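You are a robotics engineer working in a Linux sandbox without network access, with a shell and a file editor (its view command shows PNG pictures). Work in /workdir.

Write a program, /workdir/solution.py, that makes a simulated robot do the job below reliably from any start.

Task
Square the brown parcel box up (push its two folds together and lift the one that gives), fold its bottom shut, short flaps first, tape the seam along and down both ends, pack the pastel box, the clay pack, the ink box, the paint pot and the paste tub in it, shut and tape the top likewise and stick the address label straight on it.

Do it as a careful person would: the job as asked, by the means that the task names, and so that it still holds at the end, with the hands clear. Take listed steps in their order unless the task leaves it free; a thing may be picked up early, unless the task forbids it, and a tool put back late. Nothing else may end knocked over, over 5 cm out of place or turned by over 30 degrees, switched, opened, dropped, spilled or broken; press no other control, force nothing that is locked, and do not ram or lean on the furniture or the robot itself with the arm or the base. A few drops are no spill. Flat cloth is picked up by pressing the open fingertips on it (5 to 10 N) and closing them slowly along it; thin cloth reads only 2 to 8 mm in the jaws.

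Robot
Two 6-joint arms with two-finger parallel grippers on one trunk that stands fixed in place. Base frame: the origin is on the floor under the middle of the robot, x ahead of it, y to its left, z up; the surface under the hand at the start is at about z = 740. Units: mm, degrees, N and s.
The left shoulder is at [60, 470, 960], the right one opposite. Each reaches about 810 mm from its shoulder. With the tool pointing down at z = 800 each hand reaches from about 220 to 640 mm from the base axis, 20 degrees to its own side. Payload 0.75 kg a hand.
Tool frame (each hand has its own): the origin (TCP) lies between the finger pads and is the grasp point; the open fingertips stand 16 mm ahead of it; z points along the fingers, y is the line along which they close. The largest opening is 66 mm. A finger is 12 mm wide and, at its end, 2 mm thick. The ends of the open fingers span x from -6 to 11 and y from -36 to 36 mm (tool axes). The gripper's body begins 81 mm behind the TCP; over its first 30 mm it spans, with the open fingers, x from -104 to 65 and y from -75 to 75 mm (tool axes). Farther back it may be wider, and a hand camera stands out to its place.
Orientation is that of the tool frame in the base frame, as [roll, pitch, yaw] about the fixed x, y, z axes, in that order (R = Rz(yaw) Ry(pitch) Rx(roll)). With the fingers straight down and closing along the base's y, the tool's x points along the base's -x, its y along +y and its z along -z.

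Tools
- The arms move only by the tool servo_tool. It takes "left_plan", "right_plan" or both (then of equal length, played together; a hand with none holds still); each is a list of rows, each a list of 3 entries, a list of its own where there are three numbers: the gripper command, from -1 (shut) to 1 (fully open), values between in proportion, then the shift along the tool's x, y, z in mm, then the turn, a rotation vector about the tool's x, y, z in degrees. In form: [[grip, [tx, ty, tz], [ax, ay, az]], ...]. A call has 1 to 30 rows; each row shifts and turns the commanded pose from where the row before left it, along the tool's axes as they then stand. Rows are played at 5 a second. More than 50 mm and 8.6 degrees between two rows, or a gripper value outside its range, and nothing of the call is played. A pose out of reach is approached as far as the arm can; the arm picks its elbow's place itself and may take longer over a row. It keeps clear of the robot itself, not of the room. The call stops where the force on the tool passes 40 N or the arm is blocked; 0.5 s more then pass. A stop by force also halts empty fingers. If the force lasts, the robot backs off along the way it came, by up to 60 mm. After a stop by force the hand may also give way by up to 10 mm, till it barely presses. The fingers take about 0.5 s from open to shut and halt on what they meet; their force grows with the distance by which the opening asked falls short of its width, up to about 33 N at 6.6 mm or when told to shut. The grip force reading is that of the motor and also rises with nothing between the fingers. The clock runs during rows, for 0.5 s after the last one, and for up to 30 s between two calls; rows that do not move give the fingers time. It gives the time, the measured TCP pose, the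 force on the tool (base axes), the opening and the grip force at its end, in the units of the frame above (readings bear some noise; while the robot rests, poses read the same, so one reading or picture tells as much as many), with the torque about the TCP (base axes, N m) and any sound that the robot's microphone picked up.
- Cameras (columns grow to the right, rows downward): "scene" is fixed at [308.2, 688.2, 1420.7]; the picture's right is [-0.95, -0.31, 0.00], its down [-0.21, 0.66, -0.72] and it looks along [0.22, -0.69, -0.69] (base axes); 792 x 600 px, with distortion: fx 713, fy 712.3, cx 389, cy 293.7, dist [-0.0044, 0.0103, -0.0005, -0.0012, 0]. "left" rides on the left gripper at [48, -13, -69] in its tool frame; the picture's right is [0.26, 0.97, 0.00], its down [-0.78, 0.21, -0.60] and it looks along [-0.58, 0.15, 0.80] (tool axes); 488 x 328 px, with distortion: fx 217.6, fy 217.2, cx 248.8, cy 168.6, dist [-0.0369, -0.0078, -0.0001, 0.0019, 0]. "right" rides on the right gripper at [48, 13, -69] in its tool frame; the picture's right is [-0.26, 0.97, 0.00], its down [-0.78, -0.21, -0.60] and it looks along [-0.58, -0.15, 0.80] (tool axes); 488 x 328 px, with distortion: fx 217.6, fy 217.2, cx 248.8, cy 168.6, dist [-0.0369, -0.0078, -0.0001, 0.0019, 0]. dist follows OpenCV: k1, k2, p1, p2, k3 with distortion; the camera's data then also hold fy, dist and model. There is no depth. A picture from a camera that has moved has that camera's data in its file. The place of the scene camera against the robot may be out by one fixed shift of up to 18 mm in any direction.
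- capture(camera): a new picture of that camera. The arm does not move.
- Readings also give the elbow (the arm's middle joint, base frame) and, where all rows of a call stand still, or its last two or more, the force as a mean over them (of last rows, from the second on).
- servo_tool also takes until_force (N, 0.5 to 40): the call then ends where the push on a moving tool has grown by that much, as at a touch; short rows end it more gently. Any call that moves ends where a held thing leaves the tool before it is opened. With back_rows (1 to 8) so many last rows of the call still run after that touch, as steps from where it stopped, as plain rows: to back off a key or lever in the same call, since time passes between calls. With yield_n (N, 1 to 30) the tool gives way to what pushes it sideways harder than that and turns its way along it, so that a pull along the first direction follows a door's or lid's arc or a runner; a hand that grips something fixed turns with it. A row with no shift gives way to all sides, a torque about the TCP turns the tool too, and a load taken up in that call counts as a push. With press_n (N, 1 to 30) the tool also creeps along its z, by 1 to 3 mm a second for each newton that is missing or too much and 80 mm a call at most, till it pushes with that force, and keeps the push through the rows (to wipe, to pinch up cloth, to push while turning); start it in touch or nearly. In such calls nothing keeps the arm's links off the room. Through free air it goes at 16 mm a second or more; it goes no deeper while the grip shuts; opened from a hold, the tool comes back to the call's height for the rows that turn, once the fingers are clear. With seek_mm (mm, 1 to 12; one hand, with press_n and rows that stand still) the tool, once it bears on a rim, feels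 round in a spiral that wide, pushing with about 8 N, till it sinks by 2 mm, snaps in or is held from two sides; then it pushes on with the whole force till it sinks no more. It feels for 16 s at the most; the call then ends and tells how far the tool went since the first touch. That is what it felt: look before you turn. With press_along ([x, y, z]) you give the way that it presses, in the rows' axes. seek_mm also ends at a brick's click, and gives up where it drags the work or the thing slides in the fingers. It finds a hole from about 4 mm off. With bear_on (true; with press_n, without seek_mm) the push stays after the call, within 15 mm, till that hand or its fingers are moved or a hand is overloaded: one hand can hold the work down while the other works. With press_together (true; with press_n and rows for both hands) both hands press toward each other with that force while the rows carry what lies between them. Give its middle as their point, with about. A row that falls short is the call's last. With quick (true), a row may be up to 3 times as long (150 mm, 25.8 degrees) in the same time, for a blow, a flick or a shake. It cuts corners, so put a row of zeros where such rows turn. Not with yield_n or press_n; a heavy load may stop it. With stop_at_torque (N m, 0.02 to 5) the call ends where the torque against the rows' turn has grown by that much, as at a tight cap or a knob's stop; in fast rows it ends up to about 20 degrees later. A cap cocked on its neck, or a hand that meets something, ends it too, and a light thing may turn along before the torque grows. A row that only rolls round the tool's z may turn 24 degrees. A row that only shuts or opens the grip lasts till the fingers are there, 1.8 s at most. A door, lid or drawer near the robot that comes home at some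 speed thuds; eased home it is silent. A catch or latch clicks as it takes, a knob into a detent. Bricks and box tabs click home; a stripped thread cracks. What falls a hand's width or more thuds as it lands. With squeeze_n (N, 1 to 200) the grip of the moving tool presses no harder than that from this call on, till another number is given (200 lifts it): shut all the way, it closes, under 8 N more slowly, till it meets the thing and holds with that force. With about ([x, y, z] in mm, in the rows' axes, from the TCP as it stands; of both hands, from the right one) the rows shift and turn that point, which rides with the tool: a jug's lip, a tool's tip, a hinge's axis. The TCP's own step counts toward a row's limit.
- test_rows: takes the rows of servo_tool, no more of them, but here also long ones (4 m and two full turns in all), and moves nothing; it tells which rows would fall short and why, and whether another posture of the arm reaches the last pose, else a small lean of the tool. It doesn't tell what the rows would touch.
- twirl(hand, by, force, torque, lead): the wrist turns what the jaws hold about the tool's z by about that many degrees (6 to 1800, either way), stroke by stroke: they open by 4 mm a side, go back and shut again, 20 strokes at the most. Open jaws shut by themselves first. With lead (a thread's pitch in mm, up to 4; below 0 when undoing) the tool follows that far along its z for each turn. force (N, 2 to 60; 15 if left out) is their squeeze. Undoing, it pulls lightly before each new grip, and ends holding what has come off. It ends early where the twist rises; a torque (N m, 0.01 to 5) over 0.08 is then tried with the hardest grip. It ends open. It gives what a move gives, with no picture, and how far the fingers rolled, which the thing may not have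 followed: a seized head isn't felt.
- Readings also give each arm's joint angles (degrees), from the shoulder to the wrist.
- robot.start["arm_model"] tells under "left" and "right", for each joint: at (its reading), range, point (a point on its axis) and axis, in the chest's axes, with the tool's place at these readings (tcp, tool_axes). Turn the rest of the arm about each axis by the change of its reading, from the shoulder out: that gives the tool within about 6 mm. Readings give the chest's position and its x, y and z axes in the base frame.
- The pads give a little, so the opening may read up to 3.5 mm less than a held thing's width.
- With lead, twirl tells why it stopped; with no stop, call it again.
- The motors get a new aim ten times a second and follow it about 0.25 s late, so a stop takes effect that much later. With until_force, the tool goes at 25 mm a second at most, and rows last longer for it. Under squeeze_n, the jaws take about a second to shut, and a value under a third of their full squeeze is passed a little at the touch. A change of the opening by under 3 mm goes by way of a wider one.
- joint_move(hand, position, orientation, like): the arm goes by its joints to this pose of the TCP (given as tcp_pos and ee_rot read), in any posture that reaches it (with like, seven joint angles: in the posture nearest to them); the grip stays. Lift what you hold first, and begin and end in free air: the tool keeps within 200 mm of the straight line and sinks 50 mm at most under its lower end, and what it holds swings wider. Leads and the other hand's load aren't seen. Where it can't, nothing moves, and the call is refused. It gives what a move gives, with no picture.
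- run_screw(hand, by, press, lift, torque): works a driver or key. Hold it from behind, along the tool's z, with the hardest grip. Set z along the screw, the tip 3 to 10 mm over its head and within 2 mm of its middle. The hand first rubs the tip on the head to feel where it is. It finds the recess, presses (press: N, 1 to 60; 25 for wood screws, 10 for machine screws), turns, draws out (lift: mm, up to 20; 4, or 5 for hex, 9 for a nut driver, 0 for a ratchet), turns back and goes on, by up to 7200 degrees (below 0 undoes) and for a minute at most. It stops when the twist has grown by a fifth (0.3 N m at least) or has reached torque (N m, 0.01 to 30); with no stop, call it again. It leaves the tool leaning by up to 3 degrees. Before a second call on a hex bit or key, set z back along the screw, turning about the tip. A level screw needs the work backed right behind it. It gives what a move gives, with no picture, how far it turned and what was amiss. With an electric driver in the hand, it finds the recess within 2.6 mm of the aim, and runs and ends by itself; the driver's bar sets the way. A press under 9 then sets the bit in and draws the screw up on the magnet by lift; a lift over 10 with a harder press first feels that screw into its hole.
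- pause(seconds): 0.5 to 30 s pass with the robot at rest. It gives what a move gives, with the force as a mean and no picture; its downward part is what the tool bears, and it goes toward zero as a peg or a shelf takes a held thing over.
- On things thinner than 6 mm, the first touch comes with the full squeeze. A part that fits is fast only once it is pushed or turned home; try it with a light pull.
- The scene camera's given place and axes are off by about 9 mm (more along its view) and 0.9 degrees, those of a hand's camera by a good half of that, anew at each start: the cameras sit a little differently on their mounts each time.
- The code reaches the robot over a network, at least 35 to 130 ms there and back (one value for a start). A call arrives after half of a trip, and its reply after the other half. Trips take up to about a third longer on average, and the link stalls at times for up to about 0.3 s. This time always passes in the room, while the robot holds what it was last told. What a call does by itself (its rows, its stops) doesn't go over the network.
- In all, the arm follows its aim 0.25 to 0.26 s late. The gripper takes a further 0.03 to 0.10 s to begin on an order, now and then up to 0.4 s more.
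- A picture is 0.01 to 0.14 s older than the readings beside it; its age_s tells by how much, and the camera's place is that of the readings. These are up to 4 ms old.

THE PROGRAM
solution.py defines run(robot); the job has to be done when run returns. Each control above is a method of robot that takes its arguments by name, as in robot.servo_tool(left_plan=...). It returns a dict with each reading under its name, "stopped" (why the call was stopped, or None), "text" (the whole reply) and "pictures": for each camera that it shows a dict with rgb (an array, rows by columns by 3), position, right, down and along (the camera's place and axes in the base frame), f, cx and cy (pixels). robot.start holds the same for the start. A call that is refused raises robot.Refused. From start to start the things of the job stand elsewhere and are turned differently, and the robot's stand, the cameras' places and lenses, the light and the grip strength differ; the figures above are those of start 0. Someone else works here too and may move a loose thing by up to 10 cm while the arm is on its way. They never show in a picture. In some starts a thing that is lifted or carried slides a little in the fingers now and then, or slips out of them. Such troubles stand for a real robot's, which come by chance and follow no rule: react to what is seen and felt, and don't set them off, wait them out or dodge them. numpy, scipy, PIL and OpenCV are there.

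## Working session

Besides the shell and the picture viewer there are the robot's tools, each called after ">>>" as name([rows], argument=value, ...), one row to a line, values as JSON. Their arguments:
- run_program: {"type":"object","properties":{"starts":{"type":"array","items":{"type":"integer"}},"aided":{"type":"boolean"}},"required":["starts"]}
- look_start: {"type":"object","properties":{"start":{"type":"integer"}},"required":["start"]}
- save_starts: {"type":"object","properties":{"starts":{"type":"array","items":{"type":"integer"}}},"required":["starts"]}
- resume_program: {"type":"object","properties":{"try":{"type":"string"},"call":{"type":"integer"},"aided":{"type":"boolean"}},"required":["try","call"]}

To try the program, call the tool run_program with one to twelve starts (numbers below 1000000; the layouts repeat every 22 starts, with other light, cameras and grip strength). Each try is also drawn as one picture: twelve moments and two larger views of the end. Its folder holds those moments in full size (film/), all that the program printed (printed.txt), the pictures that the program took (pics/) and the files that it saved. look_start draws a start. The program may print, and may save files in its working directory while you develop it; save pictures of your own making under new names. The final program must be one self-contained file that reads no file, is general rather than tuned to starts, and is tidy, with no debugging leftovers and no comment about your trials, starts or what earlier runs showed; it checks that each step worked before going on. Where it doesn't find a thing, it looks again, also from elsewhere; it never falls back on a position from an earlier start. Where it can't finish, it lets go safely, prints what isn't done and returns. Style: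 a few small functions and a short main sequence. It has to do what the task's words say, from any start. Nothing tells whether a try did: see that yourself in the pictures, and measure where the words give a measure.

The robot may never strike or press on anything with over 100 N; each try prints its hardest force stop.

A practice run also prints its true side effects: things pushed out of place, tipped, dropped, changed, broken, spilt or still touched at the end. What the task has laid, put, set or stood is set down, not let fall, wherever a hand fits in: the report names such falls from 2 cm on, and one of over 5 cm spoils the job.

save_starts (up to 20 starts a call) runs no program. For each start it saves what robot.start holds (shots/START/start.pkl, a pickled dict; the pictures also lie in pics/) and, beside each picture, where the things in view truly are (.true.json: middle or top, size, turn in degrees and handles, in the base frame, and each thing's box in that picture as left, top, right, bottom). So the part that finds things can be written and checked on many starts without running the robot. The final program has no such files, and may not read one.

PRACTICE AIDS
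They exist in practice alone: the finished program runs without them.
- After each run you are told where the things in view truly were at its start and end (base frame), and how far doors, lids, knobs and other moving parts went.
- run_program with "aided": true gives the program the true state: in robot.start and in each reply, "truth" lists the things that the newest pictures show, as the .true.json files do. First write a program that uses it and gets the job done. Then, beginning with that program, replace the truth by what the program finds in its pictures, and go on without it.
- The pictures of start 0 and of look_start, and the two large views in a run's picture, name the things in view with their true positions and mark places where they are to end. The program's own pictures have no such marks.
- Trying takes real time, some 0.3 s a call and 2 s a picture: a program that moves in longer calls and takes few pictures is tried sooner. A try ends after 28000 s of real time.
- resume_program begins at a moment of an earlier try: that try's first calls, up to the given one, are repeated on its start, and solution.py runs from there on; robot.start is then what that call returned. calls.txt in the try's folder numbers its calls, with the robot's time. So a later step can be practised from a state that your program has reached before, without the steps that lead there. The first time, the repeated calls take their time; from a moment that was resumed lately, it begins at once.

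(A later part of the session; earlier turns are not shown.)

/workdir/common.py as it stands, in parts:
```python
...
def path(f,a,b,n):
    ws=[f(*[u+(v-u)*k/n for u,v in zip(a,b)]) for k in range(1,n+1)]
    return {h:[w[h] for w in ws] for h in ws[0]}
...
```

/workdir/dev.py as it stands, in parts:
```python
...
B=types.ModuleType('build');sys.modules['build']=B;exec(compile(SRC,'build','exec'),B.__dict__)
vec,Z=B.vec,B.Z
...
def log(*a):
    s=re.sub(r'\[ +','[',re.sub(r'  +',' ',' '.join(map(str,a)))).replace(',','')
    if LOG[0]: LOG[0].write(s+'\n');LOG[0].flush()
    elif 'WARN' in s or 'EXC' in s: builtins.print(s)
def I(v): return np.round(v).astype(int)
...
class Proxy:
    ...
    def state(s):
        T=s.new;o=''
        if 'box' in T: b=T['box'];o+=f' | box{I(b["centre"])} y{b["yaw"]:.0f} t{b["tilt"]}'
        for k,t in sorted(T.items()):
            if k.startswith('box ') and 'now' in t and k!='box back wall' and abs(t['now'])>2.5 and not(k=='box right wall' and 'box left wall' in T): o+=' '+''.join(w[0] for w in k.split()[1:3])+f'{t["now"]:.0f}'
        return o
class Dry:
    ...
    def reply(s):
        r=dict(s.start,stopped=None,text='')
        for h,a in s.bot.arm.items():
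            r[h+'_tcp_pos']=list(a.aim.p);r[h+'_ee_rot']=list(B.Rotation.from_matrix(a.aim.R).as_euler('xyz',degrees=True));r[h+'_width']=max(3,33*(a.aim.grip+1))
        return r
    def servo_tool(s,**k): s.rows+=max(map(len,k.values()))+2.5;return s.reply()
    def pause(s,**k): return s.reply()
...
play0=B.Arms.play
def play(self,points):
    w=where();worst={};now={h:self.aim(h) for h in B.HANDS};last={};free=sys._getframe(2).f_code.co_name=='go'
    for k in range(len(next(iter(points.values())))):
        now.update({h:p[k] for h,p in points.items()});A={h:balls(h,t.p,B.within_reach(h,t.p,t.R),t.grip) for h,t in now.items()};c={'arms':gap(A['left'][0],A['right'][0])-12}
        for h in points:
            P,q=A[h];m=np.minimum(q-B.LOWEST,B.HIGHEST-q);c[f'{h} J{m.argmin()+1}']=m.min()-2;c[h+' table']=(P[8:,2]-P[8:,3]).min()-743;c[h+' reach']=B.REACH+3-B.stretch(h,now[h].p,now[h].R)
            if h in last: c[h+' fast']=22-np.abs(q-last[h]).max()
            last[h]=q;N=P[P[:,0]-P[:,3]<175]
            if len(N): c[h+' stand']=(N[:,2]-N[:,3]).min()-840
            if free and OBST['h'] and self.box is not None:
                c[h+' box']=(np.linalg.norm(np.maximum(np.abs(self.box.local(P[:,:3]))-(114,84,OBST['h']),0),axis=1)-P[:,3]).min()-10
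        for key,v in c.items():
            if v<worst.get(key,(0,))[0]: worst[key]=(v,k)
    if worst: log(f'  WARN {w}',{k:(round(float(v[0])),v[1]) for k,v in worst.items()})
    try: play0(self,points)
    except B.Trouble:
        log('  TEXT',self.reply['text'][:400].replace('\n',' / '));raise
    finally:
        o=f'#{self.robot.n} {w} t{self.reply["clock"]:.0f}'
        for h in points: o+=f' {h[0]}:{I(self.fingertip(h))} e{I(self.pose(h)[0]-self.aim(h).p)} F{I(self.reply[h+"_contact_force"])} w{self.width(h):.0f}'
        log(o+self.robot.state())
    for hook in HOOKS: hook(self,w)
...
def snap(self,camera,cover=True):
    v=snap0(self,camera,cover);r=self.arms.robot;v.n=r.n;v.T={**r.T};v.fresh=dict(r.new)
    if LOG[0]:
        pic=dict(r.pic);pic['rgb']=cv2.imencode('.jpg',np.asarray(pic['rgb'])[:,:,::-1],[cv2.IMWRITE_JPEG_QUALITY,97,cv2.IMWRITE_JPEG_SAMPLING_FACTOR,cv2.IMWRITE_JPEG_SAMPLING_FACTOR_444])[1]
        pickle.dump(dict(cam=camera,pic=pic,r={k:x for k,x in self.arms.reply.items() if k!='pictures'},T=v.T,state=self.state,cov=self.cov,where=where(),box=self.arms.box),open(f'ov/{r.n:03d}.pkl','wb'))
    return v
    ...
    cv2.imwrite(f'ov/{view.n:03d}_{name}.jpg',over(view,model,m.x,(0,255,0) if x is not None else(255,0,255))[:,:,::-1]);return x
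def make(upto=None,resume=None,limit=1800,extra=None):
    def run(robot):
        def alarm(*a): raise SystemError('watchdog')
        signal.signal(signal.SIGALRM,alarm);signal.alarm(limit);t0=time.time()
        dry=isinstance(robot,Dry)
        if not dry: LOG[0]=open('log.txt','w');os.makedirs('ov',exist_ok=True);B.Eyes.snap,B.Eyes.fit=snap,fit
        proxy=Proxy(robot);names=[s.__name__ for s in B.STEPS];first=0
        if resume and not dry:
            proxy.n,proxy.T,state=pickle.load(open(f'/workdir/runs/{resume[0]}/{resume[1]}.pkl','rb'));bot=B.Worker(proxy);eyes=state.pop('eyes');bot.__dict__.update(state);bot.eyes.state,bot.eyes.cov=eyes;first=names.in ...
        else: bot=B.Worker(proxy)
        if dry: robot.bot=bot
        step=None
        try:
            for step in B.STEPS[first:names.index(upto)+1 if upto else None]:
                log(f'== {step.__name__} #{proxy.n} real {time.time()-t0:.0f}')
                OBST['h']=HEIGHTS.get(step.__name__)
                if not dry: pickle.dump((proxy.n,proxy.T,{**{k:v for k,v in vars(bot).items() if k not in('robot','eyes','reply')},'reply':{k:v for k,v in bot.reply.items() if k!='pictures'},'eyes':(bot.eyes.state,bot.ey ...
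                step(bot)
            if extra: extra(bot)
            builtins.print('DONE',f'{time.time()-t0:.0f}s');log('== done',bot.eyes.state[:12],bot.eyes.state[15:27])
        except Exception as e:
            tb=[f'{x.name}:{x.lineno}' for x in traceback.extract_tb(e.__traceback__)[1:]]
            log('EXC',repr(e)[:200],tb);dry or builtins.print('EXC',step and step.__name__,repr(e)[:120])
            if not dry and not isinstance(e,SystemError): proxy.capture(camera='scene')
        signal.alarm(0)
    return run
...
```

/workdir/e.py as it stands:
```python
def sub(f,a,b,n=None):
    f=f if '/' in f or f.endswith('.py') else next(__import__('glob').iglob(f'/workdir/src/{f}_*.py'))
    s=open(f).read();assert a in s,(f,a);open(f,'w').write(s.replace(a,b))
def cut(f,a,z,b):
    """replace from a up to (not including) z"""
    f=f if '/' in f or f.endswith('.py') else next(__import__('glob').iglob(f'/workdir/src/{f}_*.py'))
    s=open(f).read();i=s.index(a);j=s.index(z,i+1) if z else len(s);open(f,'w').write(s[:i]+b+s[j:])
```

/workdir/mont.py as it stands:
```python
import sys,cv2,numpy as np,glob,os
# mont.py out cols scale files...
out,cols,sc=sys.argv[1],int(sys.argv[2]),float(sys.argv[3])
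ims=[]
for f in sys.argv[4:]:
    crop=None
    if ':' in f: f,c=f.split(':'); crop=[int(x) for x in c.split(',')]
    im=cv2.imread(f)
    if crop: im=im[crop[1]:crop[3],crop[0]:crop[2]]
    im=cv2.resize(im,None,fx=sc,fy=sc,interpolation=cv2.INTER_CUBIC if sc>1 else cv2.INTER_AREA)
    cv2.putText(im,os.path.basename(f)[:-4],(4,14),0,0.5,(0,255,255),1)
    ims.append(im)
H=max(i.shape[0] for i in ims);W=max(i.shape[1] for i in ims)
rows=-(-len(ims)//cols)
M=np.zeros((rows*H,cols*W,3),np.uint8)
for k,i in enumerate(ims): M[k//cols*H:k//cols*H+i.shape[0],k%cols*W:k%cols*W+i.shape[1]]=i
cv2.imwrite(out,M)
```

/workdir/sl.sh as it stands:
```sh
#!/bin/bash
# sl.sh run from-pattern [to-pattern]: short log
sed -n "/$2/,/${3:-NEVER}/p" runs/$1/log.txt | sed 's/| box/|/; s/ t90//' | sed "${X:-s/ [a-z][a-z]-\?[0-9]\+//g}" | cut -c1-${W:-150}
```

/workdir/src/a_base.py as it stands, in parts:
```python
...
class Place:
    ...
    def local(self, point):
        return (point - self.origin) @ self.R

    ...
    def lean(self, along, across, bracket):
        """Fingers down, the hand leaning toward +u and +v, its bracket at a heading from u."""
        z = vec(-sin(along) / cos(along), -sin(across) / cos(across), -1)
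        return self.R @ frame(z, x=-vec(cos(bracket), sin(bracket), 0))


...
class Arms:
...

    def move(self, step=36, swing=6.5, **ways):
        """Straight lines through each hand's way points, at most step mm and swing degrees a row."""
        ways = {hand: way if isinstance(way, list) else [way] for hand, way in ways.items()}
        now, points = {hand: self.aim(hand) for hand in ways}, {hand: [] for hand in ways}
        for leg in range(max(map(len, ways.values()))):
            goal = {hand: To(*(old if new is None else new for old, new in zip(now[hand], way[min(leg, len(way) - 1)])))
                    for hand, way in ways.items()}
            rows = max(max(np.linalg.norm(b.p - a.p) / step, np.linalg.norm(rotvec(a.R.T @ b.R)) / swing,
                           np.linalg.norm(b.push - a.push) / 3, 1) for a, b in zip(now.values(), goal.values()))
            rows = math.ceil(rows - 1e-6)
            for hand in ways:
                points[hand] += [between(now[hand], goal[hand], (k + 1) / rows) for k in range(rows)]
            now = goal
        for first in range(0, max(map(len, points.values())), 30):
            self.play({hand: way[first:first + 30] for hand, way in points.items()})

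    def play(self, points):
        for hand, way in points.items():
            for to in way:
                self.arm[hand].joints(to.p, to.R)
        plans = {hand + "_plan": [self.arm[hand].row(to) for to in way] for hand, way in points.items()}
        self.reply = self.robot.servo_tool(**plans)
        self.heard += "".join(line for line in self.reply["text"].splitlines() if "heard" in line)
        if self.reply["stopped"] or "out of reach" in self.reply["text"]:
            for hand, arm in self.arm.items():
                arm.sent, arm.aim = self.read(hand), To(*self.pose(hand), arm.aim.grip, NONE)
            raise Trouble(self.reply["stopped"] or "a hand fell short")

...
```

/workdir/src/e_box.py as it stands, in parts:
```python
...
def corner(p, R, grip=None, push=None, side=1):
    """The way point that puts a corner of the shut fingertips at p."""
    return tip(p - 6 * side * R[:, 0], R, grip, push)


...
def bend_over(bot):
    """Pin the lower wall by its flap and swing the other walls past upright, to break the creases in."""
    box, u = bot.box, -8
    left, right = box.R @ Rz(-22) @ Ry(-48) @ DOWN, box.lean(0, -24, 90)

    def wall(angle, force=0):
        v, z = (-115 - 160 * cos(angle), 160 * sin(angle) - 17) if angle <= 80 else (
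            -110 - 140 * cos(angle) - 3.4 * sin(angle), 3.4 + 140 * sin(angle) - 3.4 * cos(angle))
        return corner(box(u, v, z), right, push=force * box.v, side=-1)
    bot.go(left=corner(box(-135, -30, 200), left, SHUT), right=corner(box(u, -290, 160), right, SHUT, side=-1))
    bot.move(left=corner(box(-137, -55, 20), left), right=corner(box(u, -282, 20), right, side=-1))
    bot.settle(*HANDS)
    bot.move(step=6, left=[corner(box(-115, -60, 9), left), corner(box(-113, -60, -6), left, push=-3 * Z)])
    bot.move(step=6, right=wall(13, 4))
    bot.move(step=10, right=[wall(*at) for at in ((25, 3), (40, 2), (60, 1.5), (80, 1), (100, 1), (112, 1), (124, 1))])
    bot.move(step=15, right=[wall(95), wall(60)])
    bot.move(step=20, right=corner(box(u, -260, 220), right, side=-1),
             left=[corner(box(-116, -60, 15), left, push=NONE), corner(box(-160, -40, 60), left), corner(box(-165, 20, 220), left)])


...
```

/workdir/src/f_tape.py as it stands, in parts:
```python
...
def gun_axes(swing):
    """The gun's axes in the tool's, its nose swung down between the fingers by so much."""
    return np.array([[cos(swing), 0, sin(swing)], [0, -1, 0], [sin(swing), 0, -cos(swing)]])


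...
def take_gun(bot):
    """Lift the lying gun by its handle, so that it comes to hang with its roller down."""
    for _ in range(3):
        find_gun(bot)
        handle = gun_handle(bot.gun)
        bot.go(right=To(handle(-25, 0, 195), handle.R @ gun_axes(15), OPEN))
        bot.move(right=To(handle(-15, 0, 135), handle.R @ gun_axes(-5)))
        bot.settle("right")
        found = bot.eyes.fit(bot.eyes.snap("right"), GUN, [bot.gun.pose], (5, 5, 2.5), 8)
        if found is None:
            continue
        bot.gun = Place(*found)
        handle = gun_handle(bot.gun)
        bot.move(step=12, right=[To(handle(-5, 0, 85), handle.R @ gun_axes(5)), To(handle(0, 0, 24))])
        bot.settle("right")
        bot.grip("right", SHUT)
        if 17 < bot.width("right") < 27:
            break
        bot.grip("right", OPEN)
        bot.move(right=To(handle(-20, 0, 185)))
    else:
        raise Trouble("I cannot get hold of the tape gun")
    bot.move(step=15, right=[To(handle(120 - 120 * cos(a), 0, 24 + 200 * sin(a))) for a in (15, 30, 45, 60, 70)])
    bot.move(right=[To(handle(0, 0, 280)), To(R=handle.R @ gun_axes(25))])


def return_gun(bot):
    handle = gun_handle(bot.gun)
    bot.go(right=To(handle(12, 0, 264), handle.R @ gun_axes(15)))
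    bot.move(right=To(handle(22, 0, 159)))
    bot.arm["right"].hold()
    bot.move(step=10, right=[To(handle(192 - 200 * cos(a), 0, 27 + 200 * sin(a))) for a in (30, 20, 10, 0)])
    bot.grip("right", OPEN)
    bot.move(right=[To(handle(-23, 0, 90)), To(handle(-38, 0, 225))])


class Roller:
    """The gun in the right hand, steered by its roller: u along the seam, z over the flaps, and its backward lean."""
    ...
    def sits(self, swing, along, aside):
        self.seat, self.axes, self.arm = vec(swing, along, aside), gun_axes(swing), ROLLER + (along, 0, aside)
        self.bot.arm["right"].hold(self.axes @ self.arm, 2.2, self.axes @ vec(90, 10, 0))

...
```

View /workdir/v/a.png

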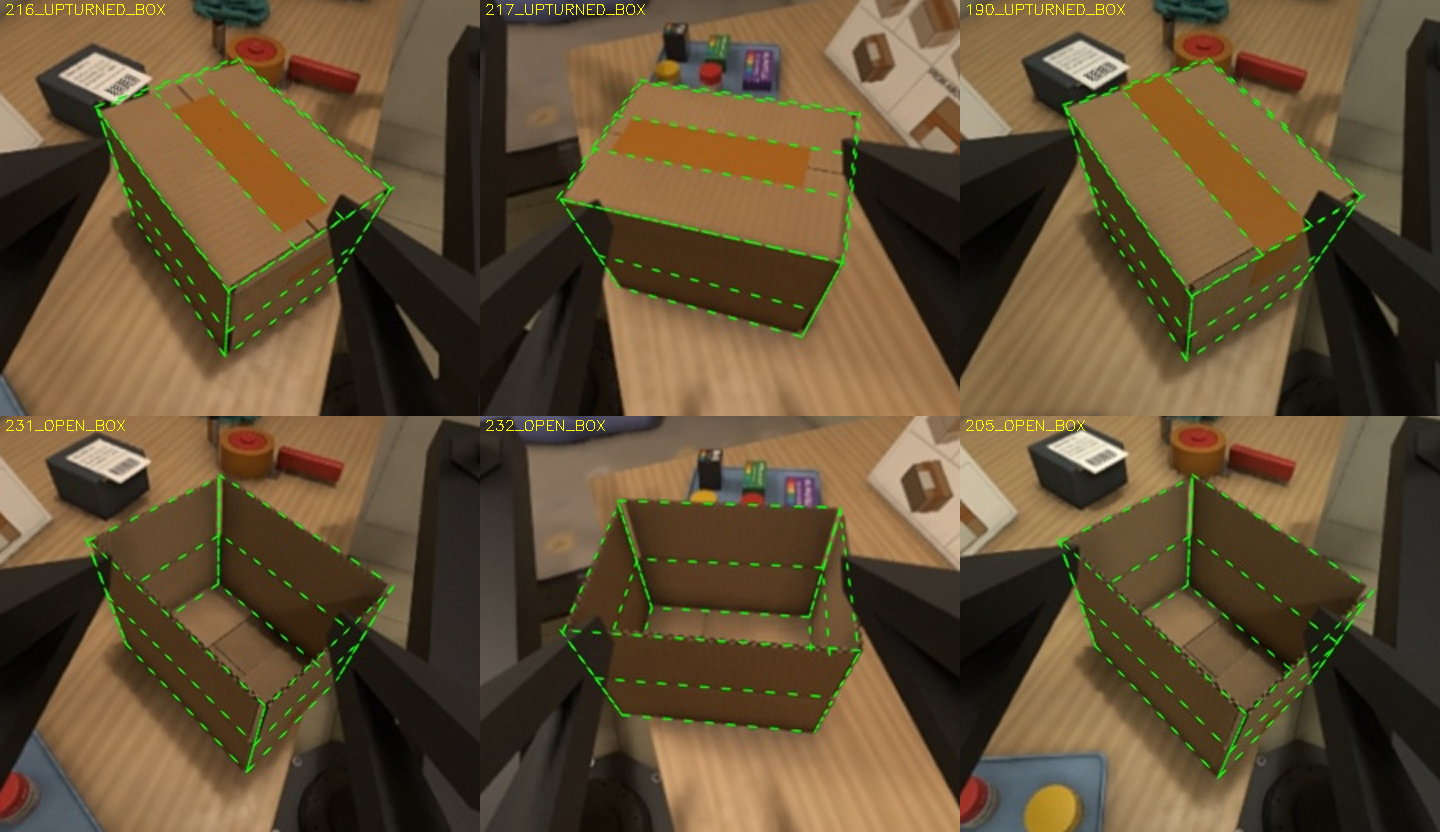

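View /workdir/runs/083_start9/film.png

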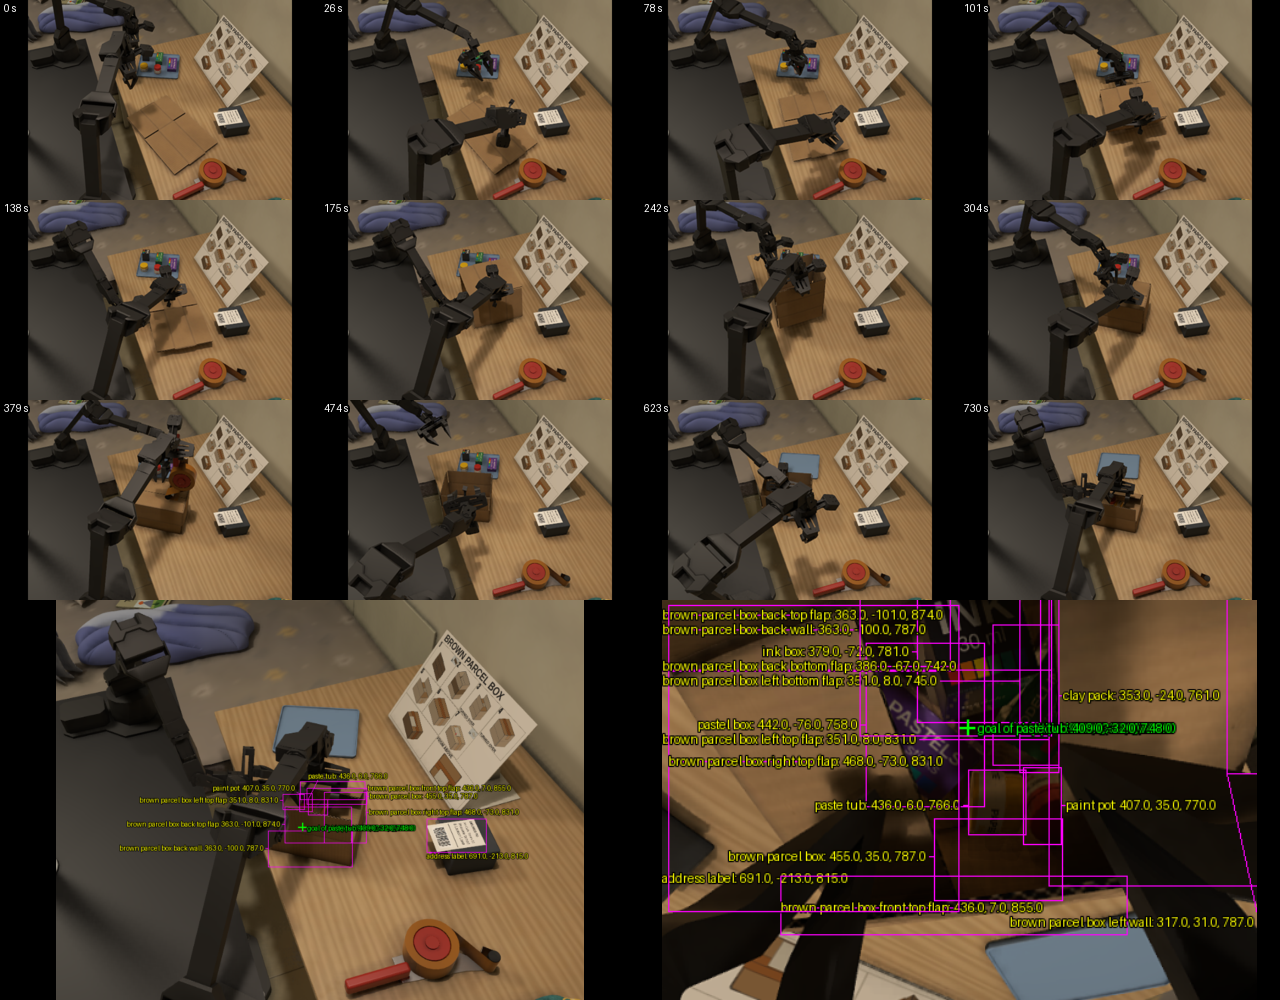

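```bash
cd /workdir; python - <<'E'
from e import *
sub('dev.py',"log('  TEXT',self.reply['text'][:400].replace('\\n',' / '))","log('  TEXT',[(k,v) for k,v in self.reply.items() if 'joint' in k],self.reply['text'][-300:].replace('\\n',' / '))")
sub('dev.py',"        log(o+self.robot.state())","""        g=self.robot.new.get('red tape gun');ro=getattr(self,'roller',None)
        if g and ro is not None and self.arm['right'].weight: o=re.sub(r' r:.*? w',' w',o)+f' RO{I(ro.at())} ld{I(ro.lead)} gun{I(self.box.local(vec(*g["centre"]))-ro.top*Z)} foot{g["foot_top_z"][0]-740-ro.top:.0f} t{g["tilt"]}';log(o)
        else: log(o+self.robot.state())""")
sub('dev.py',"def make(","R0=B.Roller.__init__\ndef R1(s,bot,*a): R0(s,bot,*a);bot.roller=s\nB.Roller.__init__=R1\ndef make(")
sub('dev.py',"if k not in('robot','eyes','reply')","if k not in('robot','eyes','reply','roller')")
sub('dev.py',"def make(upto=None,resume=None,limit=1800,extra=None):","def make(upto=None,resume=None,limit=1800,extra=None,only=None):")
sub('dev.py',"for step in B.STEPS[first:names.index(upto)+1 if upto else None]:","for step in only or B.STEPS[first:names.index(upto)+1 if upto else None]:")
sub('dev.py',"first=names.index(resume[1])","first=names.index(resume[1]) if resume[1] in names else 0;[setattr(a,'sag',getattr(a,'sag',np.zeros(6))) for a in bot.arm.values()]")
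# gun pivot with a light grip
sub('a',"def move(self, step=36, swing=6.5, **ways):","def move(self, step=36, swing=6.5, squeeze=None, **ways):")
sub('a',"self.play({hand: way[first:first + 30] for hand, way in points.items()})","self.play({hand: way[first:first + 30] for hand, way in points.items()}, squeeze)")
sub('a',"def play(self, points):","def play(self, points, squeeze):")
sub('a',"self.robot.servo_tool(**plans)","self.robot.servo_tool(**plans, **({\"squeeze_n\": squeeze} if squeeze else {}))")
sub('dev.py',"def play(self,points):","def play(self,points,*more):")
sub('dev.py',"play0(self,points)","play0(self,points,*more)")
cut('f',"    bot.move(step=15, right=[To(handle(120","def return_gun",'''    bot.move(step=15, squeeze=14, right=[To(handle(120 - 120 * cos(a), 0, 24 + 200 * sin(a))) for a in (15, 30, 45, 60, 70)])
    bot.move(squeeze=200, right=[To(), To(), To(handle(30, 0, 280)), To(R=handle.R @ gun_axes(25))])


''')
E
cat > solution.py <<'E'
import sys;sys.path.insert(0,'/workdir')
import dev
from build import *
def prep(bot):
    take_gun(bot)
def exp(bot):
    box=bot.box;top=BOTTOM
    r=Roller(bot,top);r.sits(49,-9,-1)
    bot.go(right=r.to(100,70,0,v=-55))
    bot.go(left=tip(box(-20,60,top+60),box.lean(-10,40,-100),SHUT));bot.move(step=8,left=tip(box(-20,55,top-2),box.lean(-10,40,-100),SHUT,-10*Z))
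    bot.eyes.snap('scene')
    def at(u,z,F=0,**k): bot.move(right=r.to(u,z,3,-F*Z,v=-50),**k)
    at(100,20);at(100,0,0,step=4);at(100,0,7);u=85;at(u,0,7,step=6)
    for g in (20,30,40,50):
        dev.log('gap',g);at(u,14);u-=g;at(u,14,step=6);at(u,0,0,step=4);at(u,0,7);u-=10;at(u,0,7,step=6)
    at(u,30);bot.eyes.snap('scene');at(u,120);bot.move(right=r.to(100,120,0,v=-200));bot.eyes.snap('scene')
run=dev.make(resume=('083_start9','turn_over'),limit=500,only=[prep,exp])
E
timeout 100 python dry.py 9 2>&1 | tail -3
```

```text
 WARN fold_long_flaps:24 {'left fast': (-1 4)}
EXC TypeError("object of type 'int' has no len()") ['tape_bottom:1194' 'tape_seam:1175' 'take_gun:1062' 'move:274' 'play:78' 'play:281' 'call:41' 'servo_tool:59']
sim s 245.4
```

```bash
cd /workdir; python - <<'E'
from e import *
sub('dev.py',"def servo_tool(s,**k):","def servo_tool(s,squeeze_n=0,**k):")
E
timeout 100 python dry.py 9 2>&1 | tail -3
```

```text
 WARN fold_long_flaps:24 {'left fast': (-1 4)}
DONE 23s
sim s 750.0
```

>>> resume_program(try="083_start9", call=217, aided=true)

```text
start 9: the program ran to its end; ended at 522 s after 48 calls; force stops 0; side effects: pc gun is still touched; picture: runs/084_start9/film.png
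truly, at the start (base frame, mm): brown parcel box middle [412.0, -66.0, 742.0], turned -73.0 degrees; pastel box middle [615.0, 277.0, 757.0], turned -116.0 degrees; brown parcel box inside top [374.0, -78.0, 823.0], turned -73.0 degrees; clay pack middle [563.0, 353.0, 760.0], turned -116.0 degrees; ink box middle [493.0, 392.0, 773.0], turned -116.0 degrees; paint pot middle [517.0, 258.0, 769.0], turned -26.0 degrees; paste tub middle [451.0, 306.0, 764.0], turned -26.0 degrees; address label middle [691.0, -213.0, 815.0], turned -101.0 degrees; brown parcel box left bottom flap middle [325.0, -62.0, 748.0], turned to 0.0 degrees (shut 90.0, open 0.0); brown parcel box front bottom flap middle [330.0, -92.0, 742.0], turned to 0.0 degrees (shut 90.0, open 0.0); goods tray middle [543.0, 312.0, 745.0], turned -116.0 degrees; brown parcel box left wall middle [403.0, -37.0, 748.0], turned to 2.0 degrees (shut 90.0, open 0.0); brown parcel box left top flap middle [482.0, -13.0, 748.0], turned to 0.0 degrees (shut 90.0, open 0.0); brown parcel box back bottom flap middle [377.0, -244.0, 751.0], turned to 0.0 degrees (shut 90.0, open 0.0); brown parcel box front top flap middle [495.0, -40.0, 742.0], turned to 0.0 degrees (shut 90.0, open 0.0); brown parcel box back wall middle [460.0, -219.0, 751.0], turned to 178.0 degrees (shut 90.0, open 0.0)
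truly, at the end (base frame, mm): brown parcel box middle [512.0, 1.0, 742.0], turned -98.0 degrees; pastel box middle [615.0, 277.0, 757.0], turned -116.0 degrees; brown parcel box inside top [473.0, 7.0, 823.0], turned -98.0 degrees; clay pack middle [563.0, 353.0, 760.0], turned -116.0 degrees; ink box middle [493.0, 392.0, 773.0], turned -116.0 degrees; paint pot middle [517.0, 258.0, 769.0], turned -26.0 degrees; paste tub middle [451.0, 306.0, 764.0], turned -26.0 degrees; address label middle [691.0, -213.0, 815.0], turned -101.0 degrees; red tape gun middle [435.0, -302.0, 1180.0], turned 170.0 degrees; brown parcel box left bottom flap middle [435.0, 45.0, 765.0], turned to 0.3 degrees (shut 90.0, open 0.0); brown parcel box left wall middle [517.0, 33.0, 766.0], turned to 14.5 degrees (shut 90.0, open 0.0); brown parcel box front bottom flap middle [426.0, 13.0, 742.0], turned to 0.0 degrees (shut 90.0, open 0.0); brown parcel box left top flap middle [598.0, 21.0, 766.0], turned to 0.0 degrees (shut 90.0, open 0.0); brown parcel box back bottom flap middle [404.0, -140.0, 785.0], turned to 0.7 degrees (shut 90.0, open 0.0); brown parcel box back wall middle [489.0, -152.0, 786.0], turned to 165.5 degrees (shut 90.0, open 0.0); brown parcel box front top flap middle [597.0, -12.0, 742.0], turned to 0.0 degrees (shut 90.0, open 0.0)
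truly, parts that move: brown parcel box left bottom flap turns from 90 (shut) to 0 (open) degrees: 0 at the start, 0 to 0.3 on the way, 0.3 at the end; brown parcel box front bottom flap turns from 90 (shut) to 0 (open) degrees: 0 at the start, -0.1 to 0.1 on the way, 0 at the end; brown parcel box left wall turns from 90 (shut) to 0 (open) degrees: 2 at the start, 2 to 60.7 on the way, 14.5 at the end; brown parcel box left top flap turns from 90 (shut) to 0 (open) degrees: 0 at the start, 0 to 0 on the way, 0 at the end; brown parcel box back bottom flap turns from 90 (shut) to 0 (open) degrees: 0 at the start, 0 to 0.7 on the way, 0.7 at the end; brown parcel box front top flap turns from 90 (shut) to 0 (open) degrees: 0 at the start, 0 to 0 on the way, 0 at the end; brown parcel box back wall turns from 90 (shut) to 0 (open) degrees: 178 at the start, 119.3 to 178 on the way, 165.5 at the end; brown parcel box right bottom flap turns from 90 (shut) to 0 (open) degrees: -0 at the start, -0.1 to 0.1 on the way, -0.1 at the end
DONE 56s
```

```bash
cd /workdir; X='s/ F\[[^]]*\]//g' ./sl.sh 083_start9 '== make_room' '== stand' | grep -v "look:" | cut -c1-150; head -3 runs/084_start9/calls.txt; sed -n '60,64p;217p' runs/084_start9/calls.txt runs/083_start9/calls.txt -s; ./sl.sh 084_start9 '== prep' '== exp' | tail -4
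```

```text
== make_room #20 real 31
#21 make_room:12 t48 l:[353 -8 893] e[2 -1 4] w0 r:[443 -241 890] e[0 1 2] w0
#22 make_room:12 t50 l:[332 -9 872] e[1 -1 2] w0 r:[449 -264 872] e[1 1 2] w0
#23 make_room:13 t51 l:[330 -10 768] e[0 -2 3] w0 r:[448 -263 768] e[0 2 3] w0
#24 make_room:14 t53 l:[329 -7 748] e[-1 1 5] w0 r:[448 -264 753] e[0 1 10] w0
#25 make_room:16 t56 l:[409 50 747] e[-6 -11 4] w0 r:[433 -232 754] e[11 -11 11] w0
#26 make_room:18 t57 l:[417 63 748] e[-3 -6 5] w0 r:[427 -220 754] e[13 -7 11] w0
#27 make_room:18 t58 l:[417 64 748] e[-1 -4 5] w0 r:[425 -219 754] e[15 -6 11] w0
#28 make_room:19 t59 l:[419 63 775] e[2 -1 2] w0 r:[426 -218 781] e[2 2 2] w0
#29 make_room:20 t60 l:[416 61 871] e[1 -1 1] w0 r:[423 -221 873] e[1 0 3] w0
 fit FLAT_BOX #33 left ok q0.54 n83 s24 x[461.3 -24.7 -6.7] err[49.3 41.3 -23.7] 0.6s
 fit FLAT_BOX #34 right ok q0.56 n89 s27 x[462. -23.8 -6.8] err[50. 42.2 -23.8] 0.2s
== open_box #34 real 53
#35 crack_open:4 t78 l:[470 82 892] e[0 -2 3] w0 r:[426 -281 895] e[-1 2 1] w0
#36 crack_open:4 t81 l:[470 104 872] e[0 -2 2] w0 r:[420 -304 873] e[-1 2 0] w0
#37 crack_open:5 t82 l:[470 102 762] e[1 -1 2] w0 r:[418 -304 762] e[-2 1 0] w0
#38 crack_open:6 t83 l:[469 102 760] e[0 -1 0] w0 r:[420 -305 762] e[0 0 0] w0
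#39 crack_open:7 t85 l:[469 103 739] e[0 0 7] w0 r:[419 -304 744] e[-1 1 5] w0
#40 crack_open:9 t86 r:[419 -306 748] e[-1 0 0] w0
#41 crack_open:10 t88 r:[424 -290 747] e[2 1 1] w0
#42 crack_open:11 t89 r:[422 -289 746] e[0 1 0] w0
#43 crack_open:14 r:[422 -287 747] e[-1 3 1] w0 l:[475 99 739] e[6 -3 7] w0
#44 crack_open:14 t91 r:[422 -287 758] e[0 3 1] w0 l:[476 98 740] e[7 -4 7] w0 lw6
#45 crack_open:14 t92 r:[422 -285 772] e[0 3 1] w0 l:[476 99 740] e[7 -4 7] w0 lw11
#46 crack_open:14 t94 r:[424 -280 791] e[1 2 1] w0 l:[476 99 739] e[7 -4 7] w0 lw18
#47 crack_open:14 t95 r:[426 -275 817] e[2 -3 1] w0 l:[476 99 739] e[7 -3 7] w0 lw21
#48 crack_open:14 t97 r:[428 -258 843] e[1 -5 0] w0 l:[476 100 739] e[7 -3 7] w0 lw35
#49 crack_open:14 t99 r:[431 -233 869] e[2 -3 2] w0 l:[476 99 739] e[6 -4 7] w0 lw50
#50 crack_open:14 t101 r:[434 -209 883] e[2 -3 1] w0 l:[476 99 739] e[6 -4 7] w0 lw61
#51 crack_open:15 t103 r:[420 -305 862] e[0 1 0] w0 l:[476 99 739] e[6 -4 7] w0 lw13
#52 crack_open:16 t105 l:[471 126 891] e[-1 0 1] w0 r:[419 -308 943] e[-1 -2 0] w0 lw13
 fit LYING_BOX #56 left ok q0.55 n109 s33 x[466.2 -20.7 -7.4 13.4] err[54.2 45.3 -24.4 0.2] 0.3s
 fit LYING_BOX #57 right ok q0.55 n112 s33 x[466.4 -19.6 -7.8 14.1] err[54.4 46.4 -24.8 0.9] 0.2s
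== open_box2 #57 real 83
#58 bend_over:9 t123 l:[334 -33 943] e[1 0 -1] w0 r:[417 -312 897] e[-2 0 0] w0 rw13
#59 bend_over:10 t125 l:[328 -59 767] e[1 -1 3] w0 r:[417 -301 758] e[-3 3 1] w0 rw8
#60 bend_over:11 t126 l:[327 -58 764] e[1 0 -1] w0 r:[419 -301 756] e[0 2 -2] w0 rw8
#61 bend_over:11 t127 r:[418 -304 757] e[-1 -1 -1] w0 lw8
#62 bend_over:12 t129 l:[351 -70 747] e[1 -4 8] w0 lw8
#63 bend_over:13 t130 r:[421 -282 759] e[0 10 2] w0 rw8
#64 bend_over:14 t137 r:[449 -81 875] e[0 3 3] w0 lw15
#65 bend_over:14 t138 r:[452 -55 862] e[-1 3 3] w0 lw15
#66 bend_over:15 t141 r:[432 -217 860] e[1 0 1] w0 lw15
#67 bend_over:16 t146 r:[422 -284 958] e[0 -2 0] w0 l:[309 22 963] e[0 1 -2] w0 rw15
 fit LYING_BOX #70 left ok q0.55 n112 s33 x[488.5 -11.8 -9. 15.9] err[76.5 54.2 -26. 1.1] 0.4s
 fit LYING_BOX #71 right ok q0.58 n113 s37 x[489.2 -10.7 -9. 15.6] err[77.2 55.3 -26. 0.8] 0.2s
#72 bend_over:9 t161 l:[355 -19 945] e[1 2 0] w0 r:[434 -302 898] e[-1 -1 0] w0 rw15
#73 bend_over:10 t163 l:[352 -45 766] e[3 1 2] w0 r:[437 -292 759] e[1 1 1] w0 lw10
#74 bend_over:11 t164 l:[349 -48 764] e[0 -3 -1] w0 r:[436 -292 757] e[0 1 0] w0 rw10
#75 bend_over:11 t165 l:[349 -44 762] e[0 2 -2] w0 lw10
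#76 bend_over:12 t167 l:[372 -60 750] e[1 -6 11] w0 lw10
#77 bend_over:13 t168 r:[440 -282 758] e[2 0 1] w0 lw10
#78 bend_over:14 t175 r:[472 -74 874] e[1 0 2] w0 rw110
#79 bend_over:14 t176 r:[476 -48 862] e[0 1 3] w0 lw122
#80 bend_over:15 t179 r:[453 -207 860] e[3 0 1] w0 lw107
#81 bend_over:16 t184 r:[441 -273 957] e[2 -1 0] w0 l:[332 34 964] e[-1 1 -1] w0 lw53
 fit LYING_BOX #84 left ok q0.60 n138 s48 x[496.1 -4.8 -3.5 54.8] err[84.1 61.2 -20.5 1.8] 0.3s
 fit LYING_BOX #85 right ok q0.65 n95 s38 x[496.8 -4.9 -3.3 54.5] err[84.8 61.1 -20.3 1.5] 0.2s
== stand #85 real 133
1 0.3 s capture
2 3.0 s capture
3 5.3 s servo_tool
60 126.0 s servo_tool
61 126.9 s servo_tool
62 129.2 s servo_tool
63 130.1 s servo_tool
64 136.8 s servo_tool
217 441.0 s capture
60 126.2 s servo_tool
61 127.2 s servo_tool
62 129.4 s servo_tool
63 130.4 s servo_tool
64 137.1 s servo_tool
217 442.2 s capture
#229 take_gun:15 t464 r:[422 -444 749] e[3 0 1] F[-2 1 0] w22 |[512 1 742] y-98 t0
#230 take_gun:22 t468 r:[495 -450 931] e[-3 1 -5] F[-6 0 -6] w22 |[512 1 742] y-98 t0
#231 take_gun:23 t471 r:[453 -448 999] e[-1 -1 -6] F[7 0 -4] w22 |[512 1 742] y-98 t0
== exp #231 real 18
```

```bash
cd /workdir; python - <<'E'
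from e import *
sub('e',"    left, right = box.R @ Rz(-22) @ Ry(-48) @ DOWN, box.lean(0, -24, 90)","    steep, left, right = box.R @ Rz(-22) @ Ry(-36) @ DOWN, box.R @ Rz(-22) @ Ry(-48) @ DOWN, box.lean(0, -24, 90)")
sub('e',"corner(box(-135, -30, 200), left, SHUT)","corner(box(-150, -30, 180), steep, SHUT)")
sub('e',"left=corner(box(-137, -55, 20), left)","left=corner(box(-152, -55, 18), steep)")
sub('e',"left=[corner(box(-115, -60, 9), left), corner","left=[corner(box(-135, -58, 11), left), corner(box(-115, -60, 9), left), corner")
sub('e',"corner(box(-160, -40, 60), left), corner(box(-165, 20, 220), left)","corner(box(-160, -40, 60), left), corner(box(-165, 20, 220), steep)")
sub('solution.py',"083_start9","083_start0")
E
grep "== turn\|fit orange" runs/083_start0/log.txt
```

```text
 fit orange #133 left ok q0.48 n24 s6 x[51.6 -5.8 -2.2] err[-11.6 39.7 33.8] 0.1s
 fit orange #135 left ok q0.54 n26 s9 x[51.4 -10.4 -2.6] err[-11.8 35.1 33.4] 0.1s
== turn_over #191 real 294
```

>>> resume_program(try="083_start0", call=191, aided=true)

```text
start 0: the program ran to its end; ended at 450 s after 47 calls; force stops 0; side effects: pc carton front bottom is still touched; pc gun is still touched; picture: runs/085_start0/film.png
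truly, at the start (base frame, mm): brown parcel box middle [474.0, -17.0, 742.0], turned -87.0 degrees; pastel box middle [565.0, 349.0, 757.0], turned -66.0 degrees; brown parcel box inside top [435.0, -18.0, 823.0], turned -87.0 degrees; clay pack middle [474.0, 357.0, 760.0], turned -66.0 degrees; ink box middle [399.0, 329.0, 773.0], turned -66.0 degrees; paint pot middle [517.0, 261.0, 769.0], turned 24.0 degrees; paste tub middle [437.0, 242.0, 764.0], turned 24.0 degrees; address label middle [677.0, -245.0, 815.0], turned -107.0 degrees; brown parcel box front bottom flap middle [388.0, -21.0, 742.0], turned to 0.0 degrees (shut 90.0, open 0.0); brown parcel box left bottom flap middle [390.0, 10.0, 748.0], turned to 0.0 degrees (shut 90.0, open 0.0); goods tray middle [492.0, 316.0, 745.0], turned -66.0 degrees; brown parcel box back bottom flap middle [395.0, -180.0, 751.0], turned to 0.0 degrees (shut 90.0, open 0.0); brown parcel box left wall middle [473.0, 13.0, 748.0], turned to 2.0 degrees (shut 90.0, open 0.0); brown parcel box back wall middle [481.0, -176.0, 751.0], turned to 178.0 degrees (shut 90.0, open 0.0); brown parcel box left top flap middle [555.0, 17.0, 748.0], turned to 0.0 degrees (shut 90.0, open 0.0); brown parcel box front top flap middle [560.0, -13.0, 742.0], turned to 0.0 degrees (shut 90.0, open 0.0)
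truly, at the end (base frame, mm): brown parcel box middle [394.0, 73.0, 866.0], turned 143.0 degrees; pastel box middle [565.0, 349.0, 757.0], turned -66.0 degrees; clay pack middle [474.0, 357.0, 760.0], turned -66.0 degrees; ink box middle [399.0, 329.0, 773.0], turned -66.0 degrees; paint pot middle [517.0, 261.0, 769.0], turned 24.0 degrees; paste tub middle [437.0, 242.0, 764.0], turned 24.0 degrees; address label middle [677.0, -245.0, 815.0], turned -107.0 degrees; brown parcel box front bottom flap middle [369.0, 41.0, 912.0], turned to 90.3 degrees (shut 90.0, open 0.0); brown parcel box left bottom flap middle [400.0, -31.0, 908.0], turned to 90.0 degrees (shut 90.0, open 0.0); red tape gun middle [411.0, -288.0, 1178.0], turned 78.0 degrees; brown parcel box left wall middle [431.0, -57.0, 866.0], turned to 87.6 degrees (shut 90.0, open 0.0); brown parcel box back bottom flap middle [315.0, -21.0, 912.0], turned to 89.6 degrees (shut 90.0, open 0.0); brown parcel box right bottom flap middle [284.0, 51.0, 908.0], turned to 90.0 degrees (shut 90.0, open 0.0); brown parcel box front top flap middle [395.0, 76.0, 780.0], turned to -3.5 degrees (shut 90.0, open 0.0); brown parcel box left top flap middle [431.0, -57.0, 784.0], turned to -0.1 degrees (shut 90.0, open 0.0); brown parcel box back wall middle [290.0, -53.0, 866.0], turned to 92.4 degrees (shut 90.0, open 0.0)
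truly, parts that move: brown parcel box front bottom flap turns from 90 (shut) to 0 (open) degrees: 0 at the start, -4.8 to 90.3 on the way, 90.3 at the end; brown parcel box left bottom flap turns from 90 (shut) to 0 (open) degrees: 0 at the start, 0 to 118.2 on the way, 90 at the end; brown parcel box back bottom flap turns from 90 (shut) to 0 (open) degrees: 0 at the start, -10.4 to 90.3 on the way, 89.6 at the end; brown parcel box left wall turns from 90 (shut) to 0 (open) degrees: 2 at the start, 2 to 122.2 on the way, 87.6 at the end; brown parcel box back wall turns from 90 (shut) to 0 (open) degrees: 178 at the start, 57.8 to 178 on the way, 92.4 at the end; brown parcel box left top flap turns from 90 (shut) to 0 (open) degrees: 0 at the start, -0.1 to 0 on the way, -0.1 at the end; brown parcel box front top flap turns from 90 (shut) to 0 (open) degrees: 0 at the start, -3.7 to 9.7 on the way, -3.5 at the end; brown parcel box back top flap turns from 90 (shut) to 0 (open) degrees: 0 at the start, -2.7 to 2.9 on the way, 1.7 at the end
DONE 64s
```

```bash
cd /workdir; r=$(ls runs | tail -1); ./sl.sh $r '== exp' | cut -c1-110; python mont.py v/a.png 2 2 $(ls runs/$r/pics/*scene.png | tail -2 | sed 's/$/:260,170,640,470/')
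```

```text
== exp #204 real 20
#205 ? t404 w22 RO[99 -56 69] ld[0 0 0] gun[144 -52 213] foot58 t91
#206 ? t411 l:[431 16 984] e[-1 -2 2] F[-5 5 -2] w0 RO[99 -54 71] ld[0 0 0] gun[144 -50 214] foot60 t91
#207 ? t412 l:[435 18 978] e[0 -2 2] F[0 1 0] w0 RO[99 -54 71] ld[0 0 0] gun[144 -50 214] foot60 t91
#208 ? t414 l:[439 22 920] e[6 6 6] F[2 1 25] w0 RO[99 -53 71] ld[0 0 0] gun[144 -50 214] foot60 t91
#210 ? t415 w22 RO[99 -50 17] ld[0 0 0] gun[136 -46 163] foot7 t91
#211 ? t417 w22 RO[101 -50 -1] ld[0 0 0] gun[137 -46 145] foot-12 t91
#212 ? t418 w22 RO[104 -62 -11] ld[0 0 0] gun[140 -53 136] foot-22 t89
#213 ? t419 w22 RO[90 -64 -16] ld[0 0 0] gun[125 -51 131] foot-28 t88
gap 20
#214 ? t420 w22 RO[88 -52 8] ld[0 0 0] gun[124 -46 155] foot-2
#215 ? t422 w22 RO[66 -50 13] ld[0 0 0] gun[103 -45 159] foot2 t91
#216 ? t423 w22 RO[67 -50 -1] ld[0 0 0] gun[103 -47 146] foot-12 t91
#217 ? t424 w22 RO[70 -61 -7] ld[0 0 0] gun[104 -52 140] foot-18 t89
#218 ? t425 w22 RO[60 -63 -12] ld[0 0 0] gun[95 -53 135] foot-23 t89
gap 30
#219 ? t426 w22 RO[59 -52 13] ld[0 0 0] gun[94 -47 160] foot3 t91
#220 ? t428 w22 RO[28 -50 13] ld[0 0 0] gun[63 -45 160] foot3 t91
#221 ? t429 w22 RO[29 -48 7] ld[0 0 0] gun[63 -45 154] foot-4 t92
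#222 ? t430 w22 RO[42 -59 -3] ld[0 0 0] gun[72 -52 145] foot-13
#223 ? t431 w22 RO[42 -62 -6] ld[0 0 0] gun[70 -54 143] foot-17 t89
gap 40
#224 ? t433 w22 RO[20 -51 19] ld[0 0 0] gun[55 -48 166] foot8 t91
#225 ? t435 w22 RO[-22 -49 15] ld[0 0 0] gun[14 -45 162] foot4 t91
#226 ? t436 w22 RO[-23 -47 8] ld[0 0 0] gun[14 -45 155] foot-3 t92
#227 ? t437 w22 RO[-22 -51 7] ld[0 0 0] gun[13 -48 154] foot-3 t92
#228 ? t438 w22 RO[-24 -52 7] ld[0 0 0] gun[10 -49 155] foot-4 t92
gap 50
#229 ? t439 w22 RO[-32 -50 21] ld[0 0 0] gun[3 -47 169] foot11 t92
#230 ? t442 w22 RO[-82 -50 17] ld[0 0 0] gun[-48 -46 164] foot7 t91
#231 ? t443 w22 RO[-83 -46 7] ld[0 0 0] gun[-48 -44 154] foot-4 t92
#232 ? t444 w22 RO[-83 -48 7] ld[0 0 0] gun[-48 -46 154] foot-4 t92
#233 ? t445 w22 RO[-83 -50 6] ld[0 0 0] gun[-50 -47 154] foot-4 t91
#234 ? t446 w22 RO[-93 -50 33] ld[0 0 0] gun[-59 -47 180] foot23 t91
#236 ? t447 w22 RO[-94 -50 123] ld[0 0 0] gun[-57 -49 270] foot113 t92
#237 ? t450 w22 RO[103 -202 119] ld[0 0 0] gun[147 -200 262] foot108 t91
== done [0.2 -0.4 0.4 -0.7 -0.2 0.8 -1.5 -2.5 -2.1 1.6 -0.5 0.9] [-0.1 0. 0.1 0.6 -0.6 2.4 -0.8 -4.1 -0.1 -3.6
```

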